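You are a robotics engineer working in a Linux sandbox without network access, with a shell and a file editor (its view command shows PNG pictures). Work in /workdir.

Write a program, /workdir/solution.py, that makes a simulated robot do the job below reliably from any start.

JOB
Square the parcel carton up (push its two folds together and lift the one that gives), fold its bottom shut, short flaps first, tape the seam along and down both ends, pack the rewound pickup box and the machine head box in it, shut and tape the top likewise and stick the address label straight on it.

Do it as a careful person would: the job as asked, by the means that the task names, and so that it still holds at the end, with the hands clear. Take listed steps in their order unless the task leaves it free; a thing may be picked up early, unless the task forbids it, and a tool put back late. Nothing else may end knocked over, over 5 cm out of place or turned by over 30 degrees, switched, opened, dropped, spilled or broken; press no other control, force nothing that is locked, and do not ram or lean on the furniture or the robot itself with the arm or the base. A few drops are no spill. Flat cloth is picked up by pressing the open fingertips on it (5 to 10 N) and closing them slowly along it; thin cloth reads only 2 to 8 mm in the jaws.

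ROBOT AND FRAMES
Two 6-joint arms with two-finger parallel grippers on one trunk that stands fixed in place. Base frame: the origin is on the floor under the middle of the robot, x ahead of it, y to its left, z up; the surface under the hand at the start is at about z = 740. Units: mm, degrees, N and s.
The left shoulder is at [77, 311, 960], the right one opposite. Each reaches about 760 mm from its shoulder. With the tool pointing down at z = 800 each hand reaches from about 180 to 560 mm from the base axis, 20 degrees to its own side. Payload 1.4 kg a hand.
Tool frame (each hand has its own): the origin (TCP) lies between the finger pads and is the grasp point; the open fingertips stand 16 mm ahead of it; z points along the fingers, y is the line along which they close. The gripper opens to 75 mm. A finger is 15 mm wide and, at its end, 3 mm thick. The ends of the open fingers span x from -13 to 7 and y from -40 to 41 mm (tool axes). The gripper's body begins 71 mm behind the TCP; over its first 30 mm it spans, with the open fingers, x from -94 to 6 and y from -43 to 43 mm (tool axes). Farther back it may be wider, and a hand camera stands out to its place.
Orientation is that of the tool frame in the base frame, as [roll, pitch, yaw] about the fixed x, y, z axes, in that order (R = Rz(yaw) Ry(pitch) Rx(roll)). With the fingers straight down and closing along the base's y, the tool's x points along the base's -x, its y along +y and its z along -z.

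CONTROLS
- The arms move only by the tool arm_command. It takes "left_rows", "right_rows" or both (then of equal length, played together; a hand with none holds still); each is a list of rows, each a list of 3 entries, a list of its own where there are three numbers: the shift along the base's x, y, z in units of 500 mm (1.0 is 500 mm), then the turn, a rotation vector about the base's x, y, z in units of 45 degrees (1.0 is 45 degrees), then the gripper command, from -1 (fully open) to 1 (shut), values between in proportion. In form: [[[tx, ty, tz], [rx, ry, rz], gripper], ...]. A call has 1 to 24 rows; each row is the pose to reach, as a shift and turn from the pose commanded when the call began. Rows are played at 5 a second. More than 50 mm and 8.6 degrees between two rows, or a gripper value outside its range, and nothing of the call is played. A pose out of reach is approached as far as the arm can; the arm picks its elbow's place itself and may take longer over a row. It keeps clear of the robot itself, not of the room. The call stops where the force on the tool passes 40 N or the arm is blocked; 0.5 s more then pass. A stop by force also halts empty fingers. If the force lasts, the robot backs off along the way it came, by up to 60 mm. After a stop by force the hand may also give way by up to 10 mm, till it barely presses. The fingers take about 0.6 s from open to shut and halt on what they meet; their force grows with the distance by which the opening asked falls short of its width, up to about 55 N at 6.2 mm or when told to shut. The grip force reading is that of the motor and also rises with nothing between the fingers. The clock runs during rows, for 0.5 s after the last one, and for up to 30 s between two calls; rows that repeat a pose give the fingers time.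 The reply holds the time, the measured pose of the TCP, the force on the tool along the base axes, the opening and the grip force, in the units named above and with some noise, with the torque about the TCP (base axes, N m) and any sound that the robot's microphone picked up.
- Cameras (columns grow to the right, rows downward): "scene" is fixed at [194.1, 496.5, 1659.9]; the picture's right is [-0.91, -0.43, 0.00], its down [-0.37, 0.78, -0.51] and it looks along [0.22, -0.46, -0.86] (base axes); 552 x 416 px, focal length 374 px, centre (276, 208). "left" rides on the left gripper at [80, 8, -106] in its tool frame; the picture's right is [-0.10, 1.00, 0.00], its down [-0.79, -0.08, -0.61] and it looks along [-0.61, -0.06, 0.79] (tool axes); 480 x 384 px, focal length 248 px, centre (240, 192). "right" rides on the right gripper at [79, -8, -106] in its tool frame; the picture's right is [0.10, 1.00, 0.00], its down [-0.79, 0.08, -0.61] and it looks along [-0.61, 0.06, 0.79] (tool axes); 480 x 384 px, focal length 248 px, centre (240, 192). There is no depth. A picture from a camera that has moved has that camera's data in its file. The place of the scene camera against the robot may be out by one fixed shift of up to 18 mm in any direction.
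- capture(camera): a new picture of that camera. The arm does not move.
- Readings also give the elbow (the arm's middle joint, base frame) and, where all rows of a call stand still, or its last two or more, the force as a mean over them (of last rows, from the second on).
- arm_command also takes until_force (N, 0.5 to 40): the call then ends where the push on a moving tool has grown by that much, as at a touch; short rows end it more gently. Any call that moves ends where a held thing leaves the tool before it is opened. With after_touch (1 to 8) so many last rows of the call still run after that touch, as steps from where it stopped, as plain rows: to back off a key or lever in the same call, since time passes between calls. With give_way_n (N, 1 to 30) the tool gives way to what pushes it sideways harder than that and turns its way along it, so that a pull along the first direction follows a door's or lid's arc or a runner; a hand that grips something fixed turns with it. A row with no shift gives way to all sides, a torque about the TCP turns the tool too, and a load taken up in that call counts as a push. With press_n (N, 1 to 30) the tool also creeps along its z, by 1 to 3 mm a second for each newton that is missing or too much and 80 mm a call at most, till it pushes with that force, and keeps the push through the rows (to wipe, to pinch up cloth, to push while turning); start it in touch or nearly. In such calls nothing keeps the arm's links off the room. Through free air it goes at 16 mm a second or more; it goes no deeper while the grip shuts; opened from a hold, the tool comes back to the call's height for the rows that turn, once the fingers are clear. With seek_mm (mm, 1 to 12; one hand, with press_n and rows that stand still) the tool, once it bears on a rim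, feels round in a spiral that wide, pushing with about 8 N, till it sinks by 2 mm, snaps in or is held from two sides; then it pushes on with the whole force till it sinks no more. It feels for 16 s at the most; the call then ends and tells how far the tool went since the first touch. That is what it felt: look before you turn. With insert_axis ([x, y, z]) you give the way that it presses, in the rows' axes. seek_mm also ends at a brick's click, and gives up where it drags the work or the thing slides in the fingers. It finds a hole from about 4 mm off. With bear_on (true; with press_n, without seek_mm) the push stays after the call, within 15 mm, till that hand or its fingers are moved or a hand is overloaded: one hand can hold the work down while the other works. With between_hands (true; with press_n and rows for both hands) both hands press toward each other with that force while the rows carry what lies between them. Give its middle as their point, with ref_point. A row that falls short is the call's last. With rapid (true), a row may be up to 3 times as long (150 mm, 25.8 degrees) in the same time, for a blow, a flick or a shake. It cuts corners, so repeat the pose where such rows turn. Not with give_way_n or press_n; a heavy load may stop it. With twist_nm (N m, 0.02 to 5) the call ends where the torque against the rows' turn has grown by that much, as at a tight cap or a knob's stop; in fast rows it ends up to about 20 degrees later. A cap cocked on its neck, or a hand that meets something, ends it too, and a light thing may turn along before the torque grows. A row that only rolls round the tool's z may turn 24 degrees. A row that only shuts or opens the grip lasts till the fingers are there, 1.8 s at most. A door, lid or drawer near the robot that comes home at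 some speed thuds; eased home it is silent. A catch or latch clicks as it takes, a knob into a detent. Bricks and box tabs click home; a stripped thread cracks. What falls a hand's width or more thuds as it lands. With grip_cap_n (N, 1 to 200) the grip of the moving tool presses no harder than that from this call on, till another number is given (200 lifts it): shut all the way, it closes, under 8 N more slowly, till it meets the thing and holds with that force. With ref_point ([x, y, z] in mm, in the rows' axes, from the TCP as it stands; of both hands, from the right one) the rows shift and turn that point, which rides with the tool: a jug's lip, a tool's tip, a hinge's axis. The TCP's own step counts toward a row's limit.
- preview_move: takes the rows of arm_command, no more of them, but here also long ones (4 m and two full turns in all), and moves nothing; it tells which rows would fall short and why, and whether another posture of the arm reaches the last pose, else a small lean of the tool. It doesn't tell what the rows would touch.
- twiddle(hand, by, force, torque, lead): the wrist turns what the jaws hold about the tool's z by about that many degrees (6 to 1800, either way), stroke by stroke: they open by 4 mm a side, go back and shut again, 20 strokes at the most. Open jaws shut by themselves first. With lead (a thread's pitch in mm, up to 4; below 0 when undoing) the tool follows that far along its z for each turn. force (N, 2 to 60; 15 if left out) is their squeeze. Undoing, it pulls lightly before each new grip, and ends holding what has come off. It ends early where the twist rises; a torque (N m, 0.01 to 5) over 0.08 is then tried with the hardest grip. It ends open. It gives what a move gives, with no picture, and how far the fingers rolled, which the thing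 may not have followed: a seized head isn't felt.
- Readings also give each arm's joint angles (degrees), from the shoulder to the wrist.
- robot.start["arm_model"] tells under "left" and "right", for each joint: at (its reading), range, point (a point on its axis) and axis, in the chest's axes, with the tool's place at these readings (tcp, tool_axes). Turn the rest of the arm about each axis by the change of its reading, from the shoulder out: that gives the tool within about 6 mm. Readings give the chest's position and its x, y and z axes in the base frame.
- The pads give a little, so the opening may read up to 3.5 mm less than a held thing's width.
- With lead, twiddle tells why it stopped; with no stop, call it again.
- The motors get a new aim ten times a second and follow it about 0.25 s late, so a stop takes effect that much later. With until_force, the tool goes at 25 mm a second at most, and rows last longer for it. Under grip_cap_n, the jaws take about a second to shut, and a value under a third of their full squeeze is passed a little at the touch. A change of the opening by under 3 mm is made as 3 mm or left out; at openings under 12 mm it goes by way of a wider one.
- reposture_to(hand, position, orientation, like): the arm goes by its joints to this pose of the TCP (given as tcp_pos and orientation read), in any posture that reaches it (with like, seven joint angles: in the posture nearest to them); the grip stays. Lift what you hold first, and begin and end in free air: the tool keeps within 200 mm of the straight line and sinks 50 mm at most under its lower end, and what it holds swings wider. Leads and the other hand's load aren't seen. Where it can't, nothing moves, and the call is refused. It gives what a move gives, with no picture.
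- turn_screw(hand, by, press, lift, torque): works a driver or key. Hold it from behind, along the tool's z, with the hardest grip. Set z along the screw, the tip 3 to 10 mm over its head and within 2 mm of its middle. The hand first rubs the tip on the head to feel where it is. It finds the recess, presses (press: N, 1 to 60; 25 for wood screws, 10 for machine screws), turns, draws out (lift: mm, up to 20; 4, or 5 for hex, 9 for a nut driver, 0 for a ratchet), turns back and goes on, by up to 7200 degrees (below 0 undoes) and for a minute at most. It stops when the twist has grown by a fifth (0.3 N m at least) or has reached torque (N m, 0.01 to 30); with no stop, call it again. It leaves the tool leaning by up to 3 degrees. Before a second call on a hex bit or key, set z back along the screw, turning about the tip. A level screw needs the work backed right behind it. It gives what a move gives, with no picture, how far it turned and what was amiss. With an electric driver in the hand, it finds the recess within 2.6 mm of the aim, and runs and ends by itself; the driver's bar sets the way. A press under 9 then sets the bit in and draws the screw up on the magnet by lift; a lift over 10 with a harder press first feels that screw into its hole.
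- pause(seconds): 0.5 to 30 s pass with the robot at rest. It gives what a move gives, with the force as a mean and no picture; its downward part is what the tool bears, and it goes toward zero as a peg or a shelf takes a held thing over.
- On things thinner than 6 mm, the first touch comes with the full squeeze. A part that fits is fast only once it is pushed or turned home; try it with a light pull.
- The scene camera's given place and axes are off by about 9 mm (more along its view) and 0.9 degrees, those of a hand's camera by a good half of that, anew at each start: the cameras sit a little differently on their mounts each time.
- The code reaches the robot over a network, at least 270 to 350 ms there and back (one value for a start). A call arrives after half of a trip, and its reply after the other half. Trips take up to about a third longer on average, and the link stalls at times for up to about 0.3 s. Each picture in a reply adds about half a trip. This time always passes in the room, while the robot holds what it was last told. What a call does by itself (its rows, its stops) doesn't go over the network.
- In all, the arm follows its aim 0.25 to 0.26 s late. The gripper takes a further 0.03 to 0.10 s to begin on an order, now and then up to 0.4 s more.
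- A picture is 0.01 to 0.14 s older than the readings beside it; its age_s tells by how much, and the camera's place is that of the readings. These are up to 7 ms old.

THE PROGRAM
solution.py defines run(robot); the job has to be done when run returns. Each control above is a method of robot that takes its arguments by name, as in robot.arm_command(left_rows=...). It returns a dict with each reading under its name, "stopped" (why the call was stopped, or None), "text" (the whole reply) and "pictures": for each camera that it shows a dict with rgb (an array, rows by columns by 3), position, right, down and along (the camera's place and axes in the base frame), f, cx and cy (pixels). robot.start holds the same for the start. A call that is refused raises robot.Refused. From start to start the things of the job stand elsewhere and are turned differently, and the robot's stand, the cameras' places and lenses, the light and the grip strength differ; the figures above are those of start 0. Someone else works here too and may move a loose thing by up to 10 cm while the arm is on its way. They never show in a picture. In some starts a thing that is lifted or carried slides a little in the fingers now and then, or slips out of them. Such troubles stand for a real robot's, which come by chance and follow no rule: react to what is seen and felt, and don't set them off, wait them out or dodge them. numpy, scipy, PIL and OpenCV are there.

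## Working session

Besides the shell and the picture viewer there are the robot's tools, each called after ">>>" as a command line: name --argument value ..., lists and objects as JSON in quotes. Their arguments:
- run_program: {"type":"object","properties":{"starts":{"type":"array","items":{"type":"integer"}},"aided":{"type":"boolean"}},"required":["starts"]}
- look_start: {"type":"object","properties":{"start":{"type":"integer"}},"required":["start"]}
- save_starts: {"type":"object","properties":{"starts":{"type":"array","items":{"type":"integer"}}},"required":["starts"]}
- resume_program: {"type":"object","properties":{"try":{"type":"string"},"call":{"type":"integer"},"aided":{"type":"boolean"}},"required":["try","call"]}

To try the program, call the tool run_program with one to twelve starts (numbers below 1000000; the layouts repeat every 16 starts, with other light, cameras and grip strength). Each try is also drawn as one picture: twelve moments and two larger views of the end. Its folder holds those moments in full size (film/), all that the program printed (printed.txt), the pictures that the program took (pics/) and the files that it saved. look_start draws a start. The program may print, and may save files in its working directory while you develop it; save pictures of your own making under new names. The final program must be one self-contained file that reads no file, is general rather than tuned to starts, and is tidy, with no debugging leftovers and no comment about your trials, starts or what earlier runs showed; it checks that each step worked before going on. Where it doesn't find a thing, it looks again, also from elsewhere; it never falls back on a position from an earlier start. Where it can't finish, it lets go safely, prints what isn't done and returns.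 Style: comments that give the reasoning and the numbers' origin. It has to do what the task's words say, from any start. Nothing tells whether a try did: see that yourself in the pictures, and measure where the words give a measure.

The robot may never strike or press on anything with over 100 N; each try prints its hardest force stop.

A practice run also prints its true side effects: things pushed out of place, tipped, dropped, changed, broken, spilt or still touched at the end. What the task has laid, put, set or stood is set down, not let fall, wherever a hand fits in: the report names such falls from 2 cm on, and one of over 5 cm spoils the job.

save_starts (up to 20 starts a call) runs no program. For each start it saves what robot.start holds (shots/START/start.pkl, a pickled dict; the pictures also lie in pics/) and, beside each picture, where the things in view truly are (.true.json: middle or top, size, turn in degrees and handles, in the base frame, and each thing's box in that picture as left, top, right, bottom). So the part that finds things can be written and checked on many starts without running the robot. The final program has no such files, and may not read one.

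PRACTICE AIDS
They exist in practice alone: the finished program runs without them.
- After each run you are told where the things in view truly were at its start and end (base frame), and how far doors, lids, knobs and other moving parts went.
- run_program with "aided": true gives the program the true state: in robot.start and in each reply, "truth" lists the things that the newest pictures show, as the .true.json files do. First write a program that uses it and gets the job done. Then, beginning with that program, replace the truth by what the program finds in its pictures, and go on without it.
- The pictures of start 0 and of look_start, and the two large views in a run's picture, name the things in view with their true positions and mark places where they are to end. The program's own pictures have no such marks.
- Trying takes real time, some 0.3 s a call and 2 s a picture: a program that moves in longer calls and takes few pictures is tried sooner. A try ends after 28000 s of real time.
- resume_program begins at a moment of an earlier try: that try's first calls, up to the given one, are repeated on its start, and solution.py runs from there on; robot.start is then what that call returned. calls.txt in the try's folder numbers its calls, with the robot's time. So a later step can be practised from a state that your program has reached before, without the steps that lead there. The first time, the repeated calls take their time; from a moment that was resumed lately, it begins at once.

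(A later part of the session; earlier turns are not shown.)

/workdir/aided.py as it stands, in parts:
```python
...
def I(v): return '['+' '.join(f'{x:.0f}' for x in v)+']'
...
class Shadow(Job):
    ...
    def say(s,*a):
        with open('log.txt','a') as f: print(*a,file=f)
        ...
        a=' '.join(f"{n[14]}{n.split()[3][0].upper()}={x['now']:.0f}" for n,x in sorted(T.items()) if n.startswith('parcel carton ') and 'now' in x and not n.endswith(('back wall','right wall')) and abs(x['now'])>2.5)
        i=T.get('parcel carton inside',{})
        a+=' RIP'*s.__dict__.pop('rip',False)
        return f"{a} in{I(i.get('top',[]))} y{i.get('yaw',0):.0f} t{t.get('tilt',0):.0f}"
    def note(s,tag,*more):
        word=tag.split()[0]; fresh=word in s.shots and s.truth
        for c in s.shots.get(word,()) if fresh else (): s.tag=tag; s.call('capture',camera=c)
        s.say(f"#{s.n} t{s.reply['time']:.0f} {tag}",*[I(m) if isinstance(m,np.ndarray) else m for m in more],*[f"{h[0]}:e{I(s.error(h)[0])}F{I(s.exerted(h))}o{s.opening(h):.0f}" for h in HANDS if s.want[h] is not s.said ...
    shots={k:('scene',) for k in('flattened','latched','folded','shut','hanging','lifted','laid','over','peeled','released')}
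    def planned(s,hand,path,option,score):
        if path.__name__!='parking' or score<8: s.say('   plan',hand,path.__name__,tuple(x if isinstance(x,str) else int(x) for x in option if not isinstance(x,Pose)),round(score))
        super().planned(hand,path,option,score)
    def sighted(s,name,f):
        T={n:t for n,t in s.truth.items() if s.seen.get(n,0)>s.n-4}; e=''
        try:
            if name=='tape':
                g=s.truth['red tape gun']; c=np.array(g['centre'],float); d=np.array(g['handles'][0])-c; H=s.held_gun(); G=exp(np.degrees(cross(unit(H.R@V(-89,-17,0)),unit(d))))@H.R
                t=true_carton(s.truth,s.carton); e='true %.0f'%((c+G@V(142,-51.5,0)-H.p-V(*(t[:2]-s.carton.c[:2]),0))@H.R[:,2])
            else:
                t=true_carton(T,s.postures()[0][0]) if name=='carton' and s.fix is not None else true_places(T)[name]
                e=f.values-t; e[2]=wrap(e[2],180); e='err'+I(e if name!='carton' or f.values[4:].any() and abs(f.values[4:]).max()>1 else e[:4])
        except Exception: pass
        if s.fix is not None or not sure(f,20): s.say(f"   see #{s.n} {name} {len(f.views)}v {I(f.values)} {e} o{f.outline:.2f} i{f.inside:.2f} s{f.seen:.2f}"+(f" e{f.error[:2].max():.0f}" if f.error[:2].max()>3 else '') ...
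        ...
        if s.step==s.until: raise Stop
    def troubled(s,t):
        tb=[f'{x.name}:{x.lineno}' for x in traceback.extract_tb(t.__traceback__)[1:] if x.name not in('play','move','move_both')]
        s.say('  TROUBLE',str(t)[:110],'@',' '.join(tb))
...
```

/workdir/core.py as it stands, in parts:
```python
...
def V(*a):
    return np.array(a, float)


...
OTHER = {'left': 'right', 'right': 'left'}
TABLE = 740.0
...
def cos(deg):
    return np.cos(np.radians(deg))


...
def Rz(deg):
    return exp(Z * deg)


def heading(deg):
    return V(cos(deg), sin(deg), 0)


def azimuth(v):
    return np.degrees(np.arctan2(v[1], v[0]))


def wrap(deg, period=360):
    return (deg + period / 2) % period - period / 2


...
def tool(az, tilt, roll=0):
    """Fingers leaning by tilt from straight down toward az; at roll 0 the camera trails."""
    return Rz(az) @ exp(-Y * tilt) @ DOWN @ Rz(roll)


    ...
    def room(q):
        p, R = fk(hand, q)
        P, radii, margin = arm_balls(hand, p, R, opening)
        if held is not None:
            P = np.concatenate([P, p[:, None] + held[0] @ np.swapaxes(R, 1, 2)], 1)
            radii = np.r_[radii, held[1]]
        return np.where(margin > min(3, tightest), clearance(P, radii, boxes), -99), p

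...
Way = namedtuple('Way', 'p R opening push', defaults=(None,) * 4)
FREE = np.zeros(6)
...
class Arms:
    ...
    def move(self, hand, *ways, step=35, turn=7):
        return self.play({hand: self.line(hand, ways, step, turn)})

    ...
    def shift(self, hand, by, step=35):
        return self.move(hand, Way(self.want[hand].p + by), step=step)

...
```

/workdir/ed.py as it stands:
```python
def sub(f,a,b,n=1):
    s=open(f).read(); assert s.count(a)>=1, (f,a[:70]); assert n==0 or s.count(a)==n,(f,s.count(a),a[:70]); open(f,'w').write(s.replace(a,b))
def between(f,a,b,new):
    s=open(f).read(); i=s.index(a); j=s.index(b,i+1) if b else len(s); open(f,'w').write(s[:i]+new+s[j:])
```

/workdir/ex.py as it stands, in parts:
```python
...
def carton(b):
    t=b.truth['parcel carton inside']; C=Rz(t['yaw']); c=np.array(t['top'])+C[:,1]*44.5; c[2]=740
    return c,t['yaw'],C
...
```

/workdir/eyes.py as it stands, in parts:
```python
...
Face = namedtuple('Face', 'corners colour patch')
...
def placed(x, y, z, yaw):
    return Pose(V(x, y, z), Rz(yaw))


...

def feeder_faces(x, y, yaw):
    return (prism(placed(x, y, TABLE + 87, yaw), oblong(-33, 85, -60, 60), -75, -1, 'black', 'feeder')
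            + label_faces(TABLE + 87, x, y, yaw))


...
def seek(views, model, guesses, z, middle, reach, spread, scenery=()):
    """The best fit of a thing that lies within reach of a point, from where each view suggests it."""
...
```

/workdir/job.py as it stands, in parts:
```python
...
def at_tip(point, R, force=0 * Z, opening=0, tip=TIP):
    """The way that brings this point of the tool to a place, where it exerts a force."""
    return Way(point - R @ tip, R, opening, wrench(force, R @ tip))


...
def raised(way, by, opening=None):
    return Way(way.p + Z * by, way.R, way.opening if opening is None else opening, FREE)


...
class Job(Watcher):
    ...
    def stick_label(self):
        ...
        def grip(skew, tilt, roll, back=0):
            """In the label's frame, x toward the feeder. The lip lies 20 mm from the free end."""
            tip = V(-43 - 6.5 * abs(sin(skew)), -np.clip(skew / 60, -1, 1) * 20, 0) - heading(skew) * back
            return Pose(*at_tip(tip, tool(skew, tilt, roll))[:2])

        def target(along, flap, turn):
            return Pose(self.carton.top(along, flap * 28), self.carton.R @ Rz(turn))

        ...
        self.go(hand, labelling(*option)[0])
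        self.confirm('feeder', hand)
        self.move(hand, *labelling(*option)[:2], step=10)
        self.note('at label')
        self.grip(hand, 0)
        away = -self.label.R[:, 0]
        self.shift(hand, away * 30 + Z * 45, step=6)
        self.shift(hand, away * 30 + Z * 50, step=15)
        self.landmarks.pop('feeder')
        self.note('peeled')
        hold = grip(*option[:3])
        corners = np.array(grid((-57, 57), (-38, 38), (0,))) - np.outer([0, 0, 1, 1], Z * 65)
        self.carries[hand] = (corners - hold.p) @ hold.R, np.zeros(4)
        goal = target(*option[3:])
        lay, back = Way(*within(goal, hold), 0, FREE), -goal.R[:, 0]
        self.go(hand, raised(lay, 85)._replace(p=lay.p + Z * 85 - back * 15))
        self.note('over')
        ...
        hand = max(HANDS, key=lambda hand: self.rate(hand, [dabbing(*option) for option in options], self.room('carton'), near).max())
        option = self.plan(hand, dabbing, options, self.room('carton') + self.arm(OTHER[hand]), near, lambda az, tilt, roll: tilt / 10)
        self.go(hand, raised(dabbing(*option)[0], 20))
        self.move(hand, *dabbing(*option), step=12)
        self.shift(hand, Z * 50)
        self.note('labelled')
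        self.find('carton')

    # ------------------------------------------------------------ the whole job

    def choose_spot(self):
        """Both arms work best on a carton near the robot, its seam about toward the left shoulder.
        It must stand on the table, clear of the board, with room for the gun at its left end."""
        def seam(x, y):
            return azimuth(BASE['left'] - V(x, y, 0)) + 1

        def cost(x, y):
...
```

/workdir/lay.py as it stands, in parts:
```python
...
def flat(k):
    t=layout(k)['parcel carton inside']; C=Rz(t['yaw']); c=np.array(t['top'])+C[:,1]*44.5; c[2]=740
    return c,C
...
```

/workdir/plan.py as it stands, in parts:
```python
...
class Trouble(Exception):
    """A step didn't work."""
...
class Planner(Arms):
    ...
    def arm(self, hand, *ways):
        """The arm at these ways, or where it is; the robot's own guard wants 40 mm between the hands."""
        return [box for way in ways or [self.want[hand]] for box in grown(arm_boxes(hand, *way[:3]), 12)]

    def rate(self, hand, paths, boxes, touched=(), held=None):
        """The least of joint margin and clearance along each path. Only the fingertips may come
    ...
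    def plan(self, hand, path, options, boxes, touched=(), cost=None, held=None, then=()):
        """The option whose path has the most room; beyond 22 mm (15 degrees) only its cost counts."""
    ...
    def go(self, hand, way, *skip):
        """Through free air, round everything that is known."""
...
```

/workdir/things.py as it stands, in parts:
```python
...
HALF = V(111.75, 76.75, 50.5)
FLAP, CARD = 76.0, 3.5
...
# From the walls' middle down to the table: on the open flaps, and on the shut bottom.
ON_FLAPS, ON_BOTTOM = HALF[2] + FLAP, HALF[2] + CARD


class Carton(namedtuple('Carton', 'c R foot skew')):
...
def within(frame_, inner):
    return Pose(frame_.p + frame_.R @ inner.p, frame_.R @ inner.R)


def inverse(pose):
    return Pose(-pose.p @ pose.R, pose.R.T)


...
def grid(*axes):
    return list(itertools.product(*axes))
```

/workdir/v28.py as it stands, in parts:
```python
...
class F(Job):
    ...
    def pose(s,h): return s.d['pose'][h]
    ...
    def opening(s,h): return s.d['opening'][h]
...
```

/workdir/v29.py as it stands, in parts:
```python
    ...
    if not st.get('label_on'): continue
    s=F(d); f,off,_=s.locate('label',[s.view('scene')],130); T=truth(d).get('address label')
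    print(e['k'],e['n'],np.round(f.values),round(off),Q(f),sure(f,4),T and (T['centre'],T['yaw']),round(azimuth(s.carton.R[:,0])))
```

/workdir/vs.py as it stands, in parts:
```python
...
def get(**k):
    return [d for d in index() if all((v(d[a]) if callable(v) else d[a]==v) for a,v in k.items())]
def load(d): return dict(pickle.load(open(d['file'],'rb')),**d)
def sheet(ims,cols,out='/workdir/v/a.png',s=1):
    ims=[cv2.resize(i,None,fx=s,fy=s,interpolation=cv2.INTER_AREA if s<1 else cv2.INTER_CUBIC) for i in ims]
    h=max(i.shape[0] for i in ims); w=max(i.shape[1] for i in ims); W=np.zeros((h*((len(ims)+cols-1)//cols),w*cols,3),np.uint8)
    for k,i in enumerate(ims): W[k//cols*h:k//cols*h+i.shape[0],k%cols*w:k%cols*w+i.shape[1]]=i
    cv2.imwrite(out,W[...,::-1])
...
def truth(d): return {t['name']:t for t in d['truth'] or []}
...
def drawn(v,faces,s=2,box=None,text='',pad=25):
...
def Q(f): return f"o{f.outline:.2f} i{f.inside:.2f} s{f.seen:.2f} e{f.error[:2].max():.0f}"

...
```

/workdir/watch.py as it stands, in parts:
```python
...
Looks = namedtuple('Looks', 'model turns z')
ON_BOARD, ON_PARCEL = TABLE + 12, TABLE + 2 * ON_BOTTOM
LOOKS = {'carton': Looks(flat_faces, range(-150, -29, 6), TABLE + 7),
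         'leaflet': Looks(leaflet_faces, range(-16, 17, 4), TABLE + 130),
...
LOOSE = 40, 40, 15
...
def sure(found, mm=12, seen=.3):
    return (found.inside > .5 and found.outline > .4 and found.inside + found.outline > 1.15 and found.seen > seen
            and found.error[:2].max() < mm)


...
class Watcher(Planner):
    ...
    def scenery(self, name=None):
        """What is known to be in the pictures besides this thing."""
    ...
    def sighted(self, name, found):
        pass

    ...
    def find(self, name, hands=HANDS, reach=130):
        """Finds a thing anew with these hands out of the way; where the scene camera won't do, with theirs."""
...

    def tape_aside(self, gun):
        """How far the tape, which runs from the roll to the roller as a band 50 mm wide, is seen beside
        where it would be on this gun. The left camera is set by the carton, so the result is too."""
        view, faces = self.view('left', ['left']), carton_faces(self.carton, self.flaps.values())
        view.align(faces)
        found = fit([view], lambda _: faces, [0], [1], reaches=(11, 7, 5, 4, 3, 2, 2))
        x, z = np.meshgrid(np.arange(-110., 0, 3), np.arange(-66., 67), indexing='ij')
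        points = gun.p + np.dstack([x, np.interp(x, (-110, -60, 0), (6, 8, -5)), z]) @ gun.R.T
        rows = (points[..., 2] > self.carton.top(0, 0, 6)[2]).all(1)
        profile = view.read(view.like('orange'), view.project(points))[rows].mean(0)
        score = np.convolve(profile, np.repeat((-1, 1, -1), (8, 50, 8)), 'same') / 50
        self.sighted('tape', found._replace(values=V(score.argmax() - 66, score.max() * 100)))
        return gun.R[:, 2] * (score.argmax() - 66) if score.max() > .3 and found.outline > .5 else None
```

```bash
cd /workdir; for f in core things eyes plan watch job; do cp $f.py old/${f}18a.py; done; cat v28.py | head -30; cat ed.py; sed -n '/^class View/,/^def fit/p' eyes.py
```

```text
from vs import *
from job import *
import time
class F(Job):
    def __init__(s,d): s.__dict__.update(d['state']); s.d=d
    def call(s,name,camera): return {'pictures':{camera:s.d['pic']}}
    def pose(s,h): return s.d['pose'][h]
    def reading(s,h): return s.d['reading'][h]
    def opening(s,h): return s.d['opening'][h]
    def sighted(s,n,f): s.f=f
if __name__=='__main__':
  ims=[]
  for e in get(run=lambda r:r>=91,cam=lambda c:c!='scene',step=lambda s:s.startswith('pack')):
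    d=load(e); st=d['state']; h=d['cam']; name=st['held'][h]
    if name not in GOODS: continue
    s=F(d); t=time.time(); hold=s.grip_on_box(h,name,s.hold); f=s.f
    box=within(Pose(*s.pose(h)),inverse(s.hold)); T=truth(d).get(name); tr=''
    if T: tr=np.round((np.array(T['centre'])-box_of(name,box).c)@box.R),T.get('tilt')
    print(e["k"],e["n"],round(s.opening(h)),h[0],name[:3],np.round(f.values),Q(f),sure(f,5),tr,'%.1f'%(time.time()-t))
def sub(f,a,b,n=1):
    s=open(f).read(); assert s.count(a)>=1, (f,a[:70]); assert n==0 or s.count(a)==n,(f,s.count(a),a[:70]); open(f,'w').write(s.replace(a,b))
def between(f,a,b,new):
    s=open(f).read(); i=s.index(a); j=s.index(b,i+1) if b else len(s); open(f,'w').write(s[:i]+new+s[j:])
class View:
    """A picture, and where its camera is: as told, but for a fix (mm, degrees) with a covariance, its doubt."""

    hand = None

    def __init__(self, picture, fix, doubt, green=None):
        axes = np.array([picture[axis] for axis in ('right', 'down', 'along')], float).T
        self.told, self.f = Pose(V(*picture['position']), axes), picture['f']
        self.usual, self.trust, self.doubt = fix, np.linalg.inv(doubt), doubt  # the first two stay as they were beforehand
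        self.correct(fix)
        self.coarse = 2 if self.f < 300 else 1  # from near by, what the models leave out covers more pixels
        self.centre = V(picture['cx'], picture['cy']) - .5
        self.rgb = np.sqrt(picture['rgb'].astype(np.float32))
        logs = np.log(cv2.GaussianBlur(picture['rgb'].astype(np.float32), (0, 0), .7) + 4)
        r, g, b = np.moveaxis(logs, -1, 0)
        table = (2 * g - r - b > .2) & (g > r) & (g > np.log(50))
        self.green = np.median(logs[table], 0) if green is None or table.mean() > .08 else green
        r, g, b = np.moveaxis(logs - self.green, -1, 0)
        self.tones, self.maps = np.dstack([r - g, b - g, (r + g + b) / 3]), {}
        self.open, self.glare = np.ones(r.shape, np.float32), np.float32(picture['rgb'][..., 0] > 245)

    def correct(self, fix):
        self.fix, self.camera = fix, Pose(self.told.p + fix[:3], exp(fix[3:]) @ self.told.R)

    def like(self, colour):
        """How surely each pixel has this colour, from 0 to 1."""
        if colour not in self.maps:
            low, high = np.float32(COLOURS[colour]).T
            within_ = (np.minimum(self.tones - low, high - self.tones) / np.float32(SOFTNESS)).min(-1)
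            # Where red is overexposed, a colour pales.
            paled = self.tones[..., 0] > low[0] / 2 if colour in ('red', 'orange') else colour in ('rim', 'purple')
            self.maps[colour] = np.maximum((1 + np.tanh(within_ / 2)) / 2, self.glare * .7 * paled)
        return self.maps[colour]

    def project(self, points):
        local = (points - self.camera.p) @ self.camera.R
        return self.centre + self.f * local[..., :2] / np.maximum(local[..., 2:], 5)

    def shows(self, faces):
        """Leaves out the faces that lie beside the picture or reach behind the camera."""
        pixels = [self.project(face.corners) for face in faces]
        return [face for face, at in zip(faces, pixels) if (at.max(0) > -20).all() and (at.min(0) < 2 * self.centre + 20).all()
                and ((face.corners - self.camera.p) @ self.camera.R[:, 2]).min() > 15]

    def rays(self, pixels):
        return np.concatenate([(pixels - self.centre) / self.f, np.ones_like(pixels[..., :1])], -1) @ self.camera.R.T

    def onto(self, points, z):
        """Where the lines of sight through these points meet a level."""
        rays = points - self.camera.p
        return self.camera.p + rays * (z - self.camera.p[2]) / np.minimum(rays[..., 2:], -1e-3)

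    def read(self, image, pixels):
        flat = np.float32(pixels.reshape(-1, pixels.shape[-2], 2))
        return cv2.remap(image, flat, None, cv2.INTER_LINEAR).reshape(pixels.shape[:-1] + image.shape[2:])

    def hide(self, points, margin=2):
        """Leaves out what lies behind the hull of these points."""
        points = points[(points - self.camera.p) @ self.camera.R[:, 2] > 5]
        if len(points):
            hull = cv2.convexHull(np.int32(np.clip(self.project(points), -3000, 3000)))
            cv2.fillConvexPoly(self.open, hull, 0)
            cv2.polylines(self.open, [hull], True, 0, 2 * margin)

    def hit(self, faces, pixels):
        """The number of the face that shows at each pixel, or -1."""
        rays, found, nearest = self.rays(pixels), np.full(len(pixels), -1), np.zeros(len(pixels))
        for k, face in enumerate(faces):
            corners = face.corners - self.camera.p
            following = np.roll(corners, -1, 0)
            planes = corners[:, [1, 2, 0]] * following[:, [2, 0, 1]] - corners[:, [2, 0, 1]] * following[:, [1, 2, 0]]
            normal = planes.sum(0)
            away = normal @ corners[0]
            nearness = rays @ normal / (away + 1e-9)
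            shows = (nearness > nearest) & (rays @ planes.T * away > 0).all(1)
            found[shows], nearest[shows] = k, nearness[shows]
        return found

    def search(self, model, guesses, z, middle, reach):
        """Slides each guess, whose first two values are x and y, over the picture as seen from above
        at this height. Returns them with their best x and y, the best one first."""
        step, drawings = 3, []
        for guess in guesses:
            faces = sorted(model(*middle[:2], *guess), key=lambda face: face.corners[:, 2].mean())
            drawings.append([(np.clip(self.onto(face.corners, z)[:, :2] - middle[:2], -600, 600), face.colour) for face in faces])
        every = np.vstack([corners for drawing in drawings for corners, _ in drawing])
        low, size, spare = every.min(0) - 15, np.int32((np.ptp(every, axis=0) + 30) / step), int(reach / step)
        xs, ys = (middle[i] + low[i] + step * np.arange(-spare, size[i] + spare) for i in (0, 1))
        pixels = self.project(np.dstack([*np.meshgrid(xs, ys), np.full((len(ys), len(xs)), z)]))
        colours = sorted({colour for _, colour in drawings[0]})
        seen = self.read(self.open, pixels)
        maps = cv2.merge([(self.read(self.like(colour), pixels) - .3) * seen for colour in colours])
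        found = []
        for guess, drawing in zip(guesses, drawings):
            shape = np.zeros((size[1], size[0], len(colours)), np.float32)
            for corners, colour in drawing:
                cv2.fillConvexPoly(shape, np.int32((corners - low) / step * 16), [float(colour == c) for c in colours], shift=4)
            # Round the thing its colours must end.
            rim = cv2.dilate(shape.max(-1), np.ones((7, 7))) - shape.max(-1)
            _, score, _, at = cv2.minMaxLoc(cv2.matchTemplate(maps, shape - .5 * rim[..., None], cv2.TM_CCORR))
            found.append((score, V(*middle[:2] + step * (np.array(at) - spare), *guess)))
        return [values for _, values in sorted(found, key=lambda pair: -pair[0])]

    def align(self, faces, reach=42):
        """Turns the camera so that the faces come to lie on their colours."""
        faces, step = self.shows(faces), 3
        size = np.int32(2 * self.centre / step) + 1
        pixels = np.dstack(np.meshgrid(*[(np.arange(n + 2 * reach // step) - reach // step) * float(step) for n in size]))
        hit = self.hit(faces, pixels.reshape(-1, 2)).reshape(pixels.shape[:2])
        colours, score = np.array([face.colour for face in faces] + ['']), 0
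        for colour in set(colours) - {'', 'table'}:
            seen = ((self.like(colour) - .4) * self.open)[::step, ::step][:size[1], :size[0]]
            score = score + cv2.matchTemplate(np.float32(colours[hit] == colour), np.ascontiguousarray(seen), cv2.TM_CCORR)
        if np.ndim(score):
            shifts = np.dstack(np.meshgrid(*[np.arange(n) * step - reach for n in score.shape[::-1]]))
            x, y = shifts.reshape(-1, 2)[np.argmax(score - (shifts ** 2).sum(-1) / 60)]
            self.correct(self.fix + np.r_[0, 0, 0, self.camera.R @ np.degrees(V(-y, x, 0) / self.f) * .8])

    def edges(self, faces, reach):
        """Looks across the visible edges for where they are in the picture. Returns, for points on
        them: weights on the corners, normals, offsets, sureness, whether colours part there, and patches."""
        corners = self.project(np.vstack([face.corners for face in faces]))
        counts = np.array([len(face.corners) for face in faces])
        owner, starts = np.repeat(np.arange(len(faces)), counts), np.cumsum(counts) - counts
        following = starts[owner] + (np.arange(len(owner)) + 1 - starts[owner]) % counts[owner]
        along = corners[following] - corners
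        lengths = np.linalg.norm(along, axis=1) + 1e-6
        parts = np.clip(np.round(lengths / 8), 1, 24).astype(int)
        edge = np.repeat(np.arange(len(owner)), parts)
        share = (np.arange(len(edge)) - (np.cumsum(parts) - parts)[edge] + .5) / parts[edge]
        points, tangents = corners[edge] + along[edge] * share[:, None], (along / lengths[:, None])[edge]
        normals = tangents[:, ::-1] * (1, -1)
        middles = np.add.reduceat(corners, starts) / counts[:, None]
        normals *= np.sign(((points - middles[owner[edge]]) * normals).sum(1))[:, None]
        inner, outer = self.hit(faces, np.vstack([points - normals * .2, points + normals * 1.2])).reshape(2, -1)
        colours, patches = (np.array([face[i] for face in faces] + ['']) for i in (1, 2))
        keep = ((inner == owner[edge]) & (colours[inner] != '') & (patches[inner] != patches[outer]) & (lengths[edge] > 3)
                & (self.read(self.open, points[None])[0] > .99))
        # An edge that lies on another face is left to the face in front, whose own edge it is.
        edge, share, points, tangents, normals, inner, outer = (a[keep] for a in (edge, share, points, tangents, normals, inner, outer))
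        if not len(edge):
            return None
        offsets = np.arange(-reach - 3, reach + 3.1, .5)
        spread = np.minimum(lengths / parts, 8)[edge, None, None, None] * V(-.37, -.12, .12, .37)[:, None, None]
        pixels = points[:, None, None] + normals[:, None, None] * offsets[:, None] + tangents[:, None, None] * spread

        def sides(profile, near, far):
            n = len(offsets) - 12
            return [np.mean([profile[:, 6 + sign * k:6 + sign * k + n] for k in range(near, far + 1)], 0) for sign in (-1, 1)]

        contrast = np.linalg.norm(np.subtract(*sides(self.read(self.rgb, pixels).mean(1), 1, 3)), axis=-1)
        own = np.zeros(pixels.shape[::2])
        for colour in set(colours[inner]):
            own[colours[inner] == colour] = self.read(self.like(colour), pixels[colours[inner] == colour]).mean(1)
        (inside, outside), parting = sides(own, 2, 5), colours[inner] != colours[outer]
        sure = np.where(parting[:, None], inside * (1 - .85 * outside), np.minimum(inside, outside))
        sure *= contrast / (contrast + 1.5) * np.minimum(*sides(self.read(self.open, pixels).min(1), 1, 4))
        offsets = offsets[6:-6]
        best = np.argmax(sure * np.exp(-(offsets / reach) ** 2 / 2), 1)[:, None]
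        around = np.clip(best + np.arange(-3, 4), 0, len(offsets) - 1)
        peak = np.take_along_axis(contrast, around, 1) ** 4 + 1e-9
        weights = np.zeros((len(edge), len(owner)))
        weights[np.arange(len(edge)), edge], weights[np.arange(len(edge)), following[edge]] = 1 - share, share
        offsets = (offsets[around] * peak).sum(1) / peak.sum(1)
        return weights, normals, offsets, np.take_along_axis(sure, best, 1)[:, 0], parting, patches[inner]

    def evidence(self, faces, patch):
        """How much of the faces' edges shows, less what should show; those of one patch count twice."""
        faces = self.shows(faces)
        found = faces and self.edges(faces, 2 * self.coarse)
        if not found:
            return 0
        _, _, offsets, sure, _, patches = found
        return (sure * np.exp(-(offsets / self.coarse / 2) ** 2) - .28) @ (1 + (patches == patch)) / self.coarse

    def judge(self, faces, scenery=()):
        """Of the faces' area (mm2): what has their colour, what is in sight, all of it; and a score that
        grows with each part that they explain, by its colour and by being as bright as its face."""
        faces = [face for face in faces if ((face.corners - self.camera.p) @ self.camera.R[:, 2]).min() > 15]
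        if not faces:
            return np.zeros(4)
        points = np.vstack([face.corners for face in faces])
        low, high = (np.clip(end(self.project(points), 0), -200, 750) for end in (np.min, np.max))
        step = max(1, np.sqrt(np.prod(high - low) / 6000))
        pixels = np.dstack(np.meshgrid(*[np.arange(a, b + step, step) for a, b in zip(low, high)]))
        hit = self.hit(faces + self.shows(scenery), pixels.reshape(-1, 2)).reshape(pixels.shape[:2])
        seen, bright = self.read(self.open, pixels) > .99, self.read(self.tones, pixels)[..., 2]
        likes = {colour: self.read(self.like(colour), pixels) for colour in {face.colour for face in faces}}
        right = uneven = 0
        for k, face in enumerate(faces):
            mine = seen & (hit == k)
            if mine.any():
                right += likes[face.colour][mine].sum()
                uneven += (np.minimum(abs(bright[mine] - np.median(bright[mine])), .5) * likes[face.colour][mine]).sum()
        whole = (hit >= 0) & (hit < len(faces))
        shown, size = (seen & whole).sum(), step * np.linalg.norm(points.mean(0) - self.camera.p) / self.f
        return V(right, shown, whole.sum(), 2 * right - shown - 1.5 * uneven) * size ** 2


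def fit(views, model, start, spread, usual=None, scenery=(), reaches=(7, 5, 4, 3, 2, 2), trust=1):
```

```bash
cd /workdir; export OMP_NUM_THREADS=1; python - <<'E'
from ed import *
sub('eyes.py','''def feeder_faces(x, y, yaw):''','''def held_label_faces(z, x, y, yaw, one, other):
    """The label with one half down, and the corners of its held end at these heights."""
    rims = [placed(x, y, z, yaw).p + V((along, -38, one * share), (along, 38, other * share)) @ Rz(yaw).T
            for along, share in [(57, 0), (10, 0), (-25, .35), (-55, 1)]]
    return [Face(np.vstack([a, b[::-1]]), 'white', 'label') for a, b in zip(rims, rims[1:])]


def feeder_faces(x, y, yaw):''')
sub('watch.py','''    def tape_aside(self, gun):''','''    def see_laid_label(self, goal):
        """Where the label is that a hand has brought down for this goal."""
        view, az = self.view('scene'), azimuth(goal.R[:, 0])
        found = seek([view], functools.partial(held_label_faces, ON_PARCEL), grid(az + np.arange(-16, 17, 8), (16,), (16,)),
                     ON_PARCEL, goal.p, 40, (*LOOSE, 6, 6), self.scenery('label'))
        self.sighted('laid', found)
        if found.seen > .4 and found.inside < .3:
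            raise Trouble('the label has not come along')
        return placed(*found.values[:2], ON_PARCEL, found.values[2]) if sure(found, 5, .4) else goal

    def tape_aside(self, gun):''')
E
cat > v30.py <<'E'
from v28 import *
ims=[]
for e in get(step=lambda s:'label' in s, cam='scene',tag='laid'):
    d=load(e); s=F(d); T=truth(d); L=T['address label']; st=d['state']
    if not hasattr(s,'packed'): continue
    h=min(HANDS,key=lambda h:s.opening(h)+np.linalg.norm(s.pose(h)[0]-L['centre'])/10)
    s.carries={k:None for k in HANDS}
    tip=s.pose(h)[0]; az=azimuth(s.carton.R[:,0]); 
    if heading(az)@(V(*L['centre'])-tip)<0: az+=180
    for dz in (0,-10,10):
        goal=placed(*L['centre'][:2],ON_PARCEL,az+dz); t=time.time()
        try: p=s.see_laid_label(goal)
        except Exception as ex: print(e['run'],repr(ex)); break
        f=s.f
        print(e['run'],e['k'],h,dz,np.round(f.values,1),Q(f),'yawerr',round(wrap(f.values[2]-L['yaw'],90),1),'%.1f'%(time.time()-t))
    else:
        v=f.views[0]; v.pic=d['pic']['rgb']; fs=held_label_faces(ON_PARCEL,*f.values); im=drawn(v,fs,4); ims.append(im)
sheet(ims,3)
E
python v30.py
```

```text
92 106 left 0 [410.2 -88.9 -95.8  16.   15.8] o0.56 i0.90 s0.90 e3 yawerr 1.2 0.3
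92 106 left -10 [410.4 -89.  -96.6  16.   15.7] o0.56 i0.90 s0.90 e3 yawerr 0.4 0.2
92 106 left 10 [410.3 -89.  -96.2  16.   15.8] o0.56 i0.90 s0.90 e3 yawerr 0.8 0.2Traceback (most recent call last):
  File "/workdir/v30.py", line 17, in <module>
    v=f.views[0]; v.pic=d['pic']['rgb']; fs=held_label_faces(ON_PARCEL,*f.values); im=drawn(v,fs,4); ims.append(im)
                                                                                      ~~~~~^^^^^^^^
  File "/workdir/vs.py", line 36, in drawn
    F=v.shows(F); e=v.edges(F,2*v.coarse) if F else None
  File "/workdir/eyes.py", line 165, in shows
    pixels = [self.project(face.corners) for face in faces]
                           ^^^^^^^^^^^^
AttributeError: 'numpy.ndarray' object has no attribute 'corners'
```

```bash
cd /workdir; export OMP_NUM_THREADS=1; sed -i 's/im=drawn(v,fs,4); ims.append(im)/im=drawn(v,[fs],5); c=np.int32(v.project(goal.p)*5); ims.append(im[max(c[1]-200,0):c[1]+200,max(c[0]-200,0):c[0]+200] if im.shape[0]>1500 else im)/' v30.py; python v30.py
```

```text
92 106 left 0 [410.2 -88.9 -95.8  16.   15.8] o0.56 i0.90 s0.90 e3 yawerr 1.2 0.2
92 106 left -10 [410.4 -89.  -96.6  16.   15.7] o0.56 i0.90 s0.90 e3 yawerr 0.4 0.2
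92 106 left 10 [410.3 -89.  -96.2  16.   15.8] o0.56 i0.90 s0.90 e3 yawerr 0.8 0.2
92 109 left 0 [429.2 -81.  -43.9  16.   16.1] o0.59 i0.98 s0.93 e1 yawerr 0.1 0.3
92 109 left -10 [429.2 -81.  -43.9  16.   16.1] o0.59 i0.98 s0.93 e1 yawerr 0.1 0.3
92 109 left 10 [429.2 -81.1 -43.7  16.   16.2] o0.59 i0.98 s0.93 e1 yawerr 0.3 0.3
92 97 left 0 [ 427.2 -227.6  -85.8   16.    15.9] o0.94 i0.97 s0.79 e1 yawerr 0.2 0.2
92 97 left -10 [ 427.2 -227.6  -85.8   16.    15.9] o0.94 i0.97 s0.79 e1 yawerr 0.2 0.2
92 97 left 10 [ 427.2 -227.6  -85.9   16.    15.8] o0.94 i0.97 s0.79 e1 yawerr 0.1 0.2
93 96 right 0 [ 405.8 -128.9  136.4   15.9   16.1] o0.84 i0.98 s0.91 e2 yawerr 1.4 0.3
93 96 right -10 [ 405.8 -128.9  136.3   15.9   16.1] o0.84 i0.98 s0.90 e2 yawerr 1.3 0.3
93 96 right 10 [ 405.8 -128.9  136.5   15.9   16.1] o0.84 i0.98 s0.90 e2 yawerr 1.5 0.2
```

View /workdir/v/a.png

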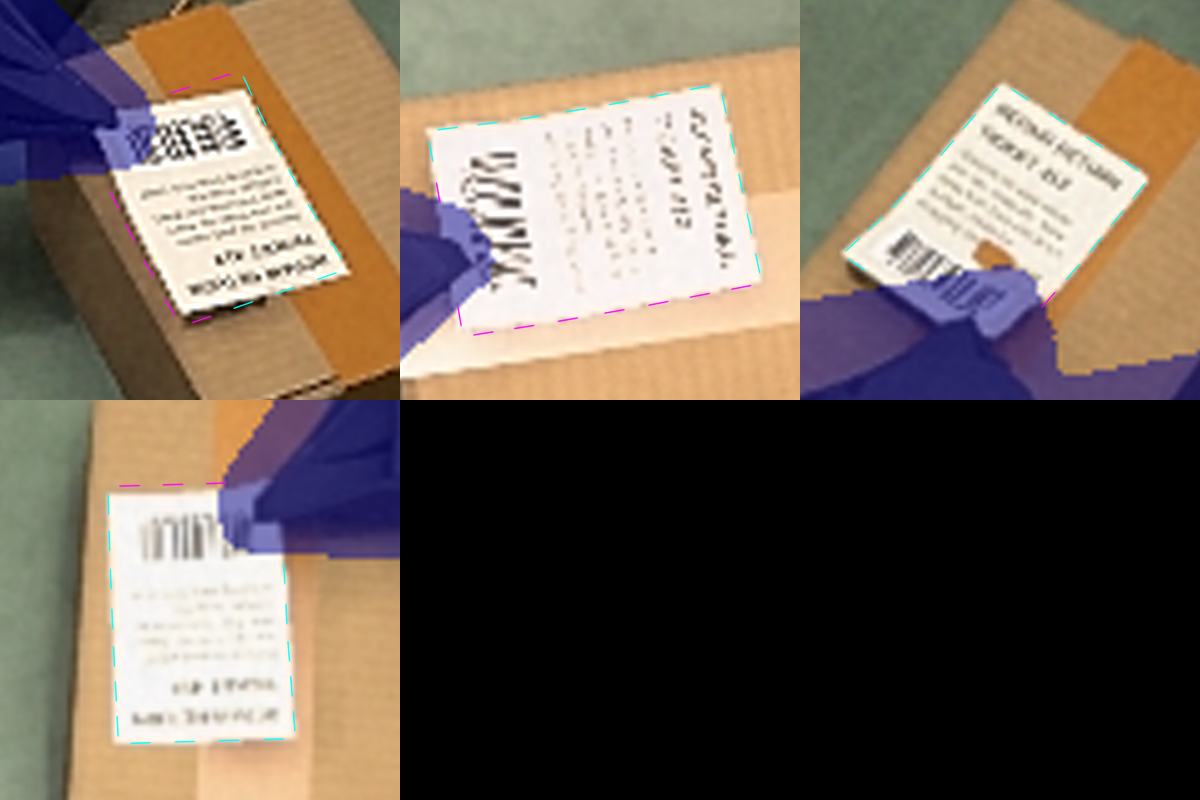

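```bash
cd /workdir; export OMP_NUM_THREADS=1; python - <<'E'
from ed import *
between('eyes.py','def held_label_faces(','def feeder_faces(','''def held_label_faces(x, y, yaw):
    """The label with one half down on the parcel, and the other rising to the fingers."""
    rims = [V(x, y, ON_PARCEL) + V((along, -38, up), (along, 38, up)) @ Rz(yaw).T
            for along, up in [(57, 0), (10, 0), (-25, 5), (-55, 14)]]
    return [Face(np.vstack([a, b[::-1]]), 'white', 'label') for a, b in zip(rims, rims[1:])]


''')
sub('watch.py','ON_BOARD, ON_PARCEL = TABLE + 12, TABLE + 2 * ON_BOTTOM\n','')
sub('things.py','ON_FLAPS, ON_BOTTOM = HALF[2] + FLAP, HALF[2] + CARD\n','ON_FLAPS, ON_BOTTOM = HALF[2] + FLAP, HALF[2] + CARD\nON_BOARD, ON_PARCEL = TABLE + 12, TABLE + 2 * ON_BOTTOM\n')
between('watch.py','    def see_laid_label(','    def tape_aside(','''    def see_laid_label(self, goal):
        """Where the label is that a hand has brought down for this goal."""
        turns = grid(azimuth(goal.R[:, 0]) + np.arange(-16, 17, 8))
        found = seek([self.view('scene')], held_label_faces, turns, ON_PARCEL, goal.p, 40, LOOSE, self.scenery('label'))
        self.sighted('laid', found)
        if found.seen > .4 and found.inside < .3:
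            raise Trouble('the label has not come along')
        return placed(*found.values[:2], goal.p[2], found.values[2]) if sure(found, 5, .4) else goal

''')
between('job.py',"        self.landmarks.pop('feeder')","    # ------------------------------------------------------------ the whole job",'''        self.landmarks.pop('feeder', None)
        self.note('peeled')
        self.lay_label(hand, grip(*option[:3]), target(*option[3:]))

    def lay_label(self, hand, hold, goal):
        """The label hangs, so its far end touches first and is drawn flat. It hardly sticks yet, and is laid
        anew if it is askew. It clings to the finger, too, so the other hand presses on it while that leaves."""
        corners = np.array(grid((-57, 57), (-38, 38), (0,))) - np.outer([0, 0, 1, 1], Z * 65)
        self.carries[hand], aim = ((corners - hold.p) @ hold.R, np.zeros(4)), goal
        aim = self.spoil(aim)
        for last in False, False, True:
            lay = within(aim, hold)
            course = [Way(lay.p + Z * up + aim.R[:, 0] * on, lay.R, 0, FREE) for up, on in [(85, 15), (55, 15), (25, 4), (8, 0)]]
            self.go(hand, course[0])
            self.move(hand, *course[1:], step=6)
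            label = self.see_laid_label(goal)
            self.note('laid')
            if last or abs((label.p - goal.p) @ goal.R[:, 1]) < 10 and label.R[:, 0] @ goal.R[:, 0] > cos(3.5):
                break
            self.move(hand, *course[::-1], step=6)
            aim = within(goal, within(inverse(label), aim))
        self.carries[hand], self.label_on = None, label
        leaving = Way(course[-1].p - lay.R[:, 2] * V(1, 1, 0) * 30, lay.R, 14, FREE)
        try:
            self.move(OTHER[hand], *self.dabs(label, [(42, 0), (28, 0)], OTHER[hand])[:-1], step=12)
        except Trouble as trouble:
            self.troubled(trouble)
        self.note('pinned')
        self.grip(hand, 14)
        self.move(hand, leaving, step=6)
        self.shift(hand, Z * 50, step=20)
        self.move(OTHER[hand], raised(self.want[OTHER[hand]], 30))
        self.note('released')

    def dabs(self, label, places, *hands):
        """Brings one of these hands over the label. Returns the ways that press on these places."""
        def dabbing(az, tilt, roll):
            return [at_tip(label.p + label.R @ V(x, y, up - 1), tool(az, tilt, roll), -Z * 6 * (not up))
                    for x, y in places for up in (12, 0, 12)]

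        options, near = grid(range(-180, 180, 30), (15, 30, 45, 60), (-90, 0, 90)), self.things['carton']
        hand = hands[0]
        option = self.plan(hand, dabbing, options, self.room('carton') + self.arm(OTHER[hand]), near, lambda az, tilt, roll: tilt / 10)
        self.go(hand, raised(dabbing(*option)[0], 20))
        return dabbing(*option)

''')
E
```

```text
(no output)
```

```bash
cd /workdir; export OMP_NUM_THREADS=1; python - <<'E'
from ed import *
sub('job.py','        aim = self.spoil(aim)\n','')
between('job.py',"        leaving = Way(course[-1].p","    # ------------------------------------------------------------ the whole job",'''        try:
            self.dab(label, [(42, 0), (28, 0)], [OTHER[hand]])
        except Trouble as trouble:
            self.troubled(trouble)
        self.note('pinned')
        self.grip(hand, 14)
        self.shift(hand, -lay.R[:, 2] * V(1, 1, 0) * 30, step=6)
        self.shift(hand, Z * 50, step=20)
        self.move(OTHER[hand], raised(self.want[OTHER[hand]], 30))
        self.note('released')

    def dab(self, label, places, hands):
        """Presses on these places of the label and stays on the last. Returns which of the hands does it."""
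        def dabbing(az, tilt, roll):
            return [at_tip(label.p + label.R @ V(x, y, up - 1), tool(az, tilt, roll), -Z * 6 * (not up))
                    for x, y in places for up in (12, 0, 12)][:-1]

        options, boxes, near = grid(range(-180, 180, 30), (15, 30, 45, 60), (-90, 0, 90)), self.room('carton'), self.things['carton']
        hand = max(hands, key=lambda hand: self.rate(hand, [dabbing(*option) for option in options], boxes, near).max())
        option = self.plan(hand, dabbing, options, boxes + self.arm(OTHER[hand]), near, lambda az, tilt, roll: tilt / 10)
        self.go(hand, raised(dabbing(*option)[0], 20))
        self.move(hand, *dabbing(*option), step=12)
        return hand

    def press_label(self):
        """Dabs the label down where it is seen to lie, and sees that it has stayed there."""
        self.find('label', reach=45)
        hand = self.dab(self.label_on, [(0, 0), (42, 24), (42, -24), (-42, -24), (-42, 24)], HANDS)
        self.move(hand, raised(self.want[hand], 60))
        self.note('labelled')
        self.find('carton')
        self.find('label', reach=45)
        if abs(self.label_on.R[:, 0] @ self.carton.R[:, 0]) < cos(6):
            print('The label is not quite straight.')

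''')
sub('aided.py',"    def troubled(s,t):","""    def lay_label(s,hand,hold,goal):
        if int(os.getcwd().split('start')[-1])%4==1: hold=Pose(Rz(7)@hold.p,Rz(7)@hold.R); s.say('   (label hold spoiled by 7)')
        super().lay_label(hand,hold,goal)
    def troubled(s,t):""")
sub('aided.py',"'over','peeled','released')}","'over','peeled','released','pinned')}")
sub('aided.py',"            if name=='tape':","""            if name in('laid','label'):
                L=s.truth['address label']; e='err'+I(V(*(f.values[:2]-L['centre'][:2]),wrap(f.values[2]-L['yaw'],90)))+f" z{L['foot_top_z']} askew {wrap(L['yaw']-s.truth['parcel carton']['yaw'],90):.0f}"
            elif name=='tape':""")
E
cat > v31.py <<'E'
from v28 import *
# room for the pressing hand while the other holds the label
for f in sorted(glob.glob('runs/09[23]_*/ck_stick_label*.pkl')+glob.glob('runs/075*/ck_stick_label*.pkl')): pass
for e in get(step=lambda s:'label' in s, cam='scene',tag='laid',run=lambda r:r>80):
    d=load(e); s=F(d); L=truth(d)['address label']
    h=min(HANDS,key=lambda h:s.opening(h)+np.linalg.norm(s.pose(h)[0]-L['centre'])/10)
    tip=s.pose(h)[0]; az=azimuth(s.carton.R[:,0]); 
    if heading(az)@(V(*L['centre'])-tip)<0: az+=180
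    label=placed(*L['centre'][:2],ON_PARCEL-1,az); places=[(42,0),(28,0)]
    def dabbing(az, tilt, roll):
        return [at_tip(label.p + label.R @ V(x, y, up - 1), tool(az, tilt, roll), -Z * 6 * (not up)) for x, y in places for up in (12, 0, 12)][:-1]
    options=grid(range(-180, 180, 30), (15, 30, 45, 60), (-90, 0, 90))
    sc=s.rate(OTHER[h],[dabbing(*o) for o in options],s.room('carton')+s.arm(h),s.things['carton'])
    i=np.argsort(-sc)[:4]; print(e['k'],h,round(az),[(options[k],round(sc[k])) for k in i])
E
python v31.py
```

```text
106 left 265 [((90, 15, 90), 46), ((30, 15, 0), 42), ((30, 30, 0), 39), ((60, 30, 0), 39)]
109 left 314 [((60, 15, 0), 47), ((30, 15, 0), 47), ((60, 15, 90), 44), ((-30, 15, -90), 43)]
97 left 277 [((60, 15, 0), 47), ((30, 15, 0), 47), ((60, 15, 90), 46), ((30, 30, 0), 39)]
96 right 130 [((-90, 30, -90), 37), ((-90, 30, 0), 35), ((-60, 30, 0), 32), ((-90, 45, 0), 28)]
```

```bash
cd /workdir; sed -i "s/int(os.getcwd().split('start')\[-1\])%4==1/int(os.getcwd().split('start')[-1]) in (117,123,126,120)/" aided.py; cat solution.py; python -c "import aided"
```

```text
import os, sys
os.environ['OMP_NUM_THREADS'] = '1'
sys.path.insert(0, '/workdir')
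from aided import *
def run(robot): main(robot)
```

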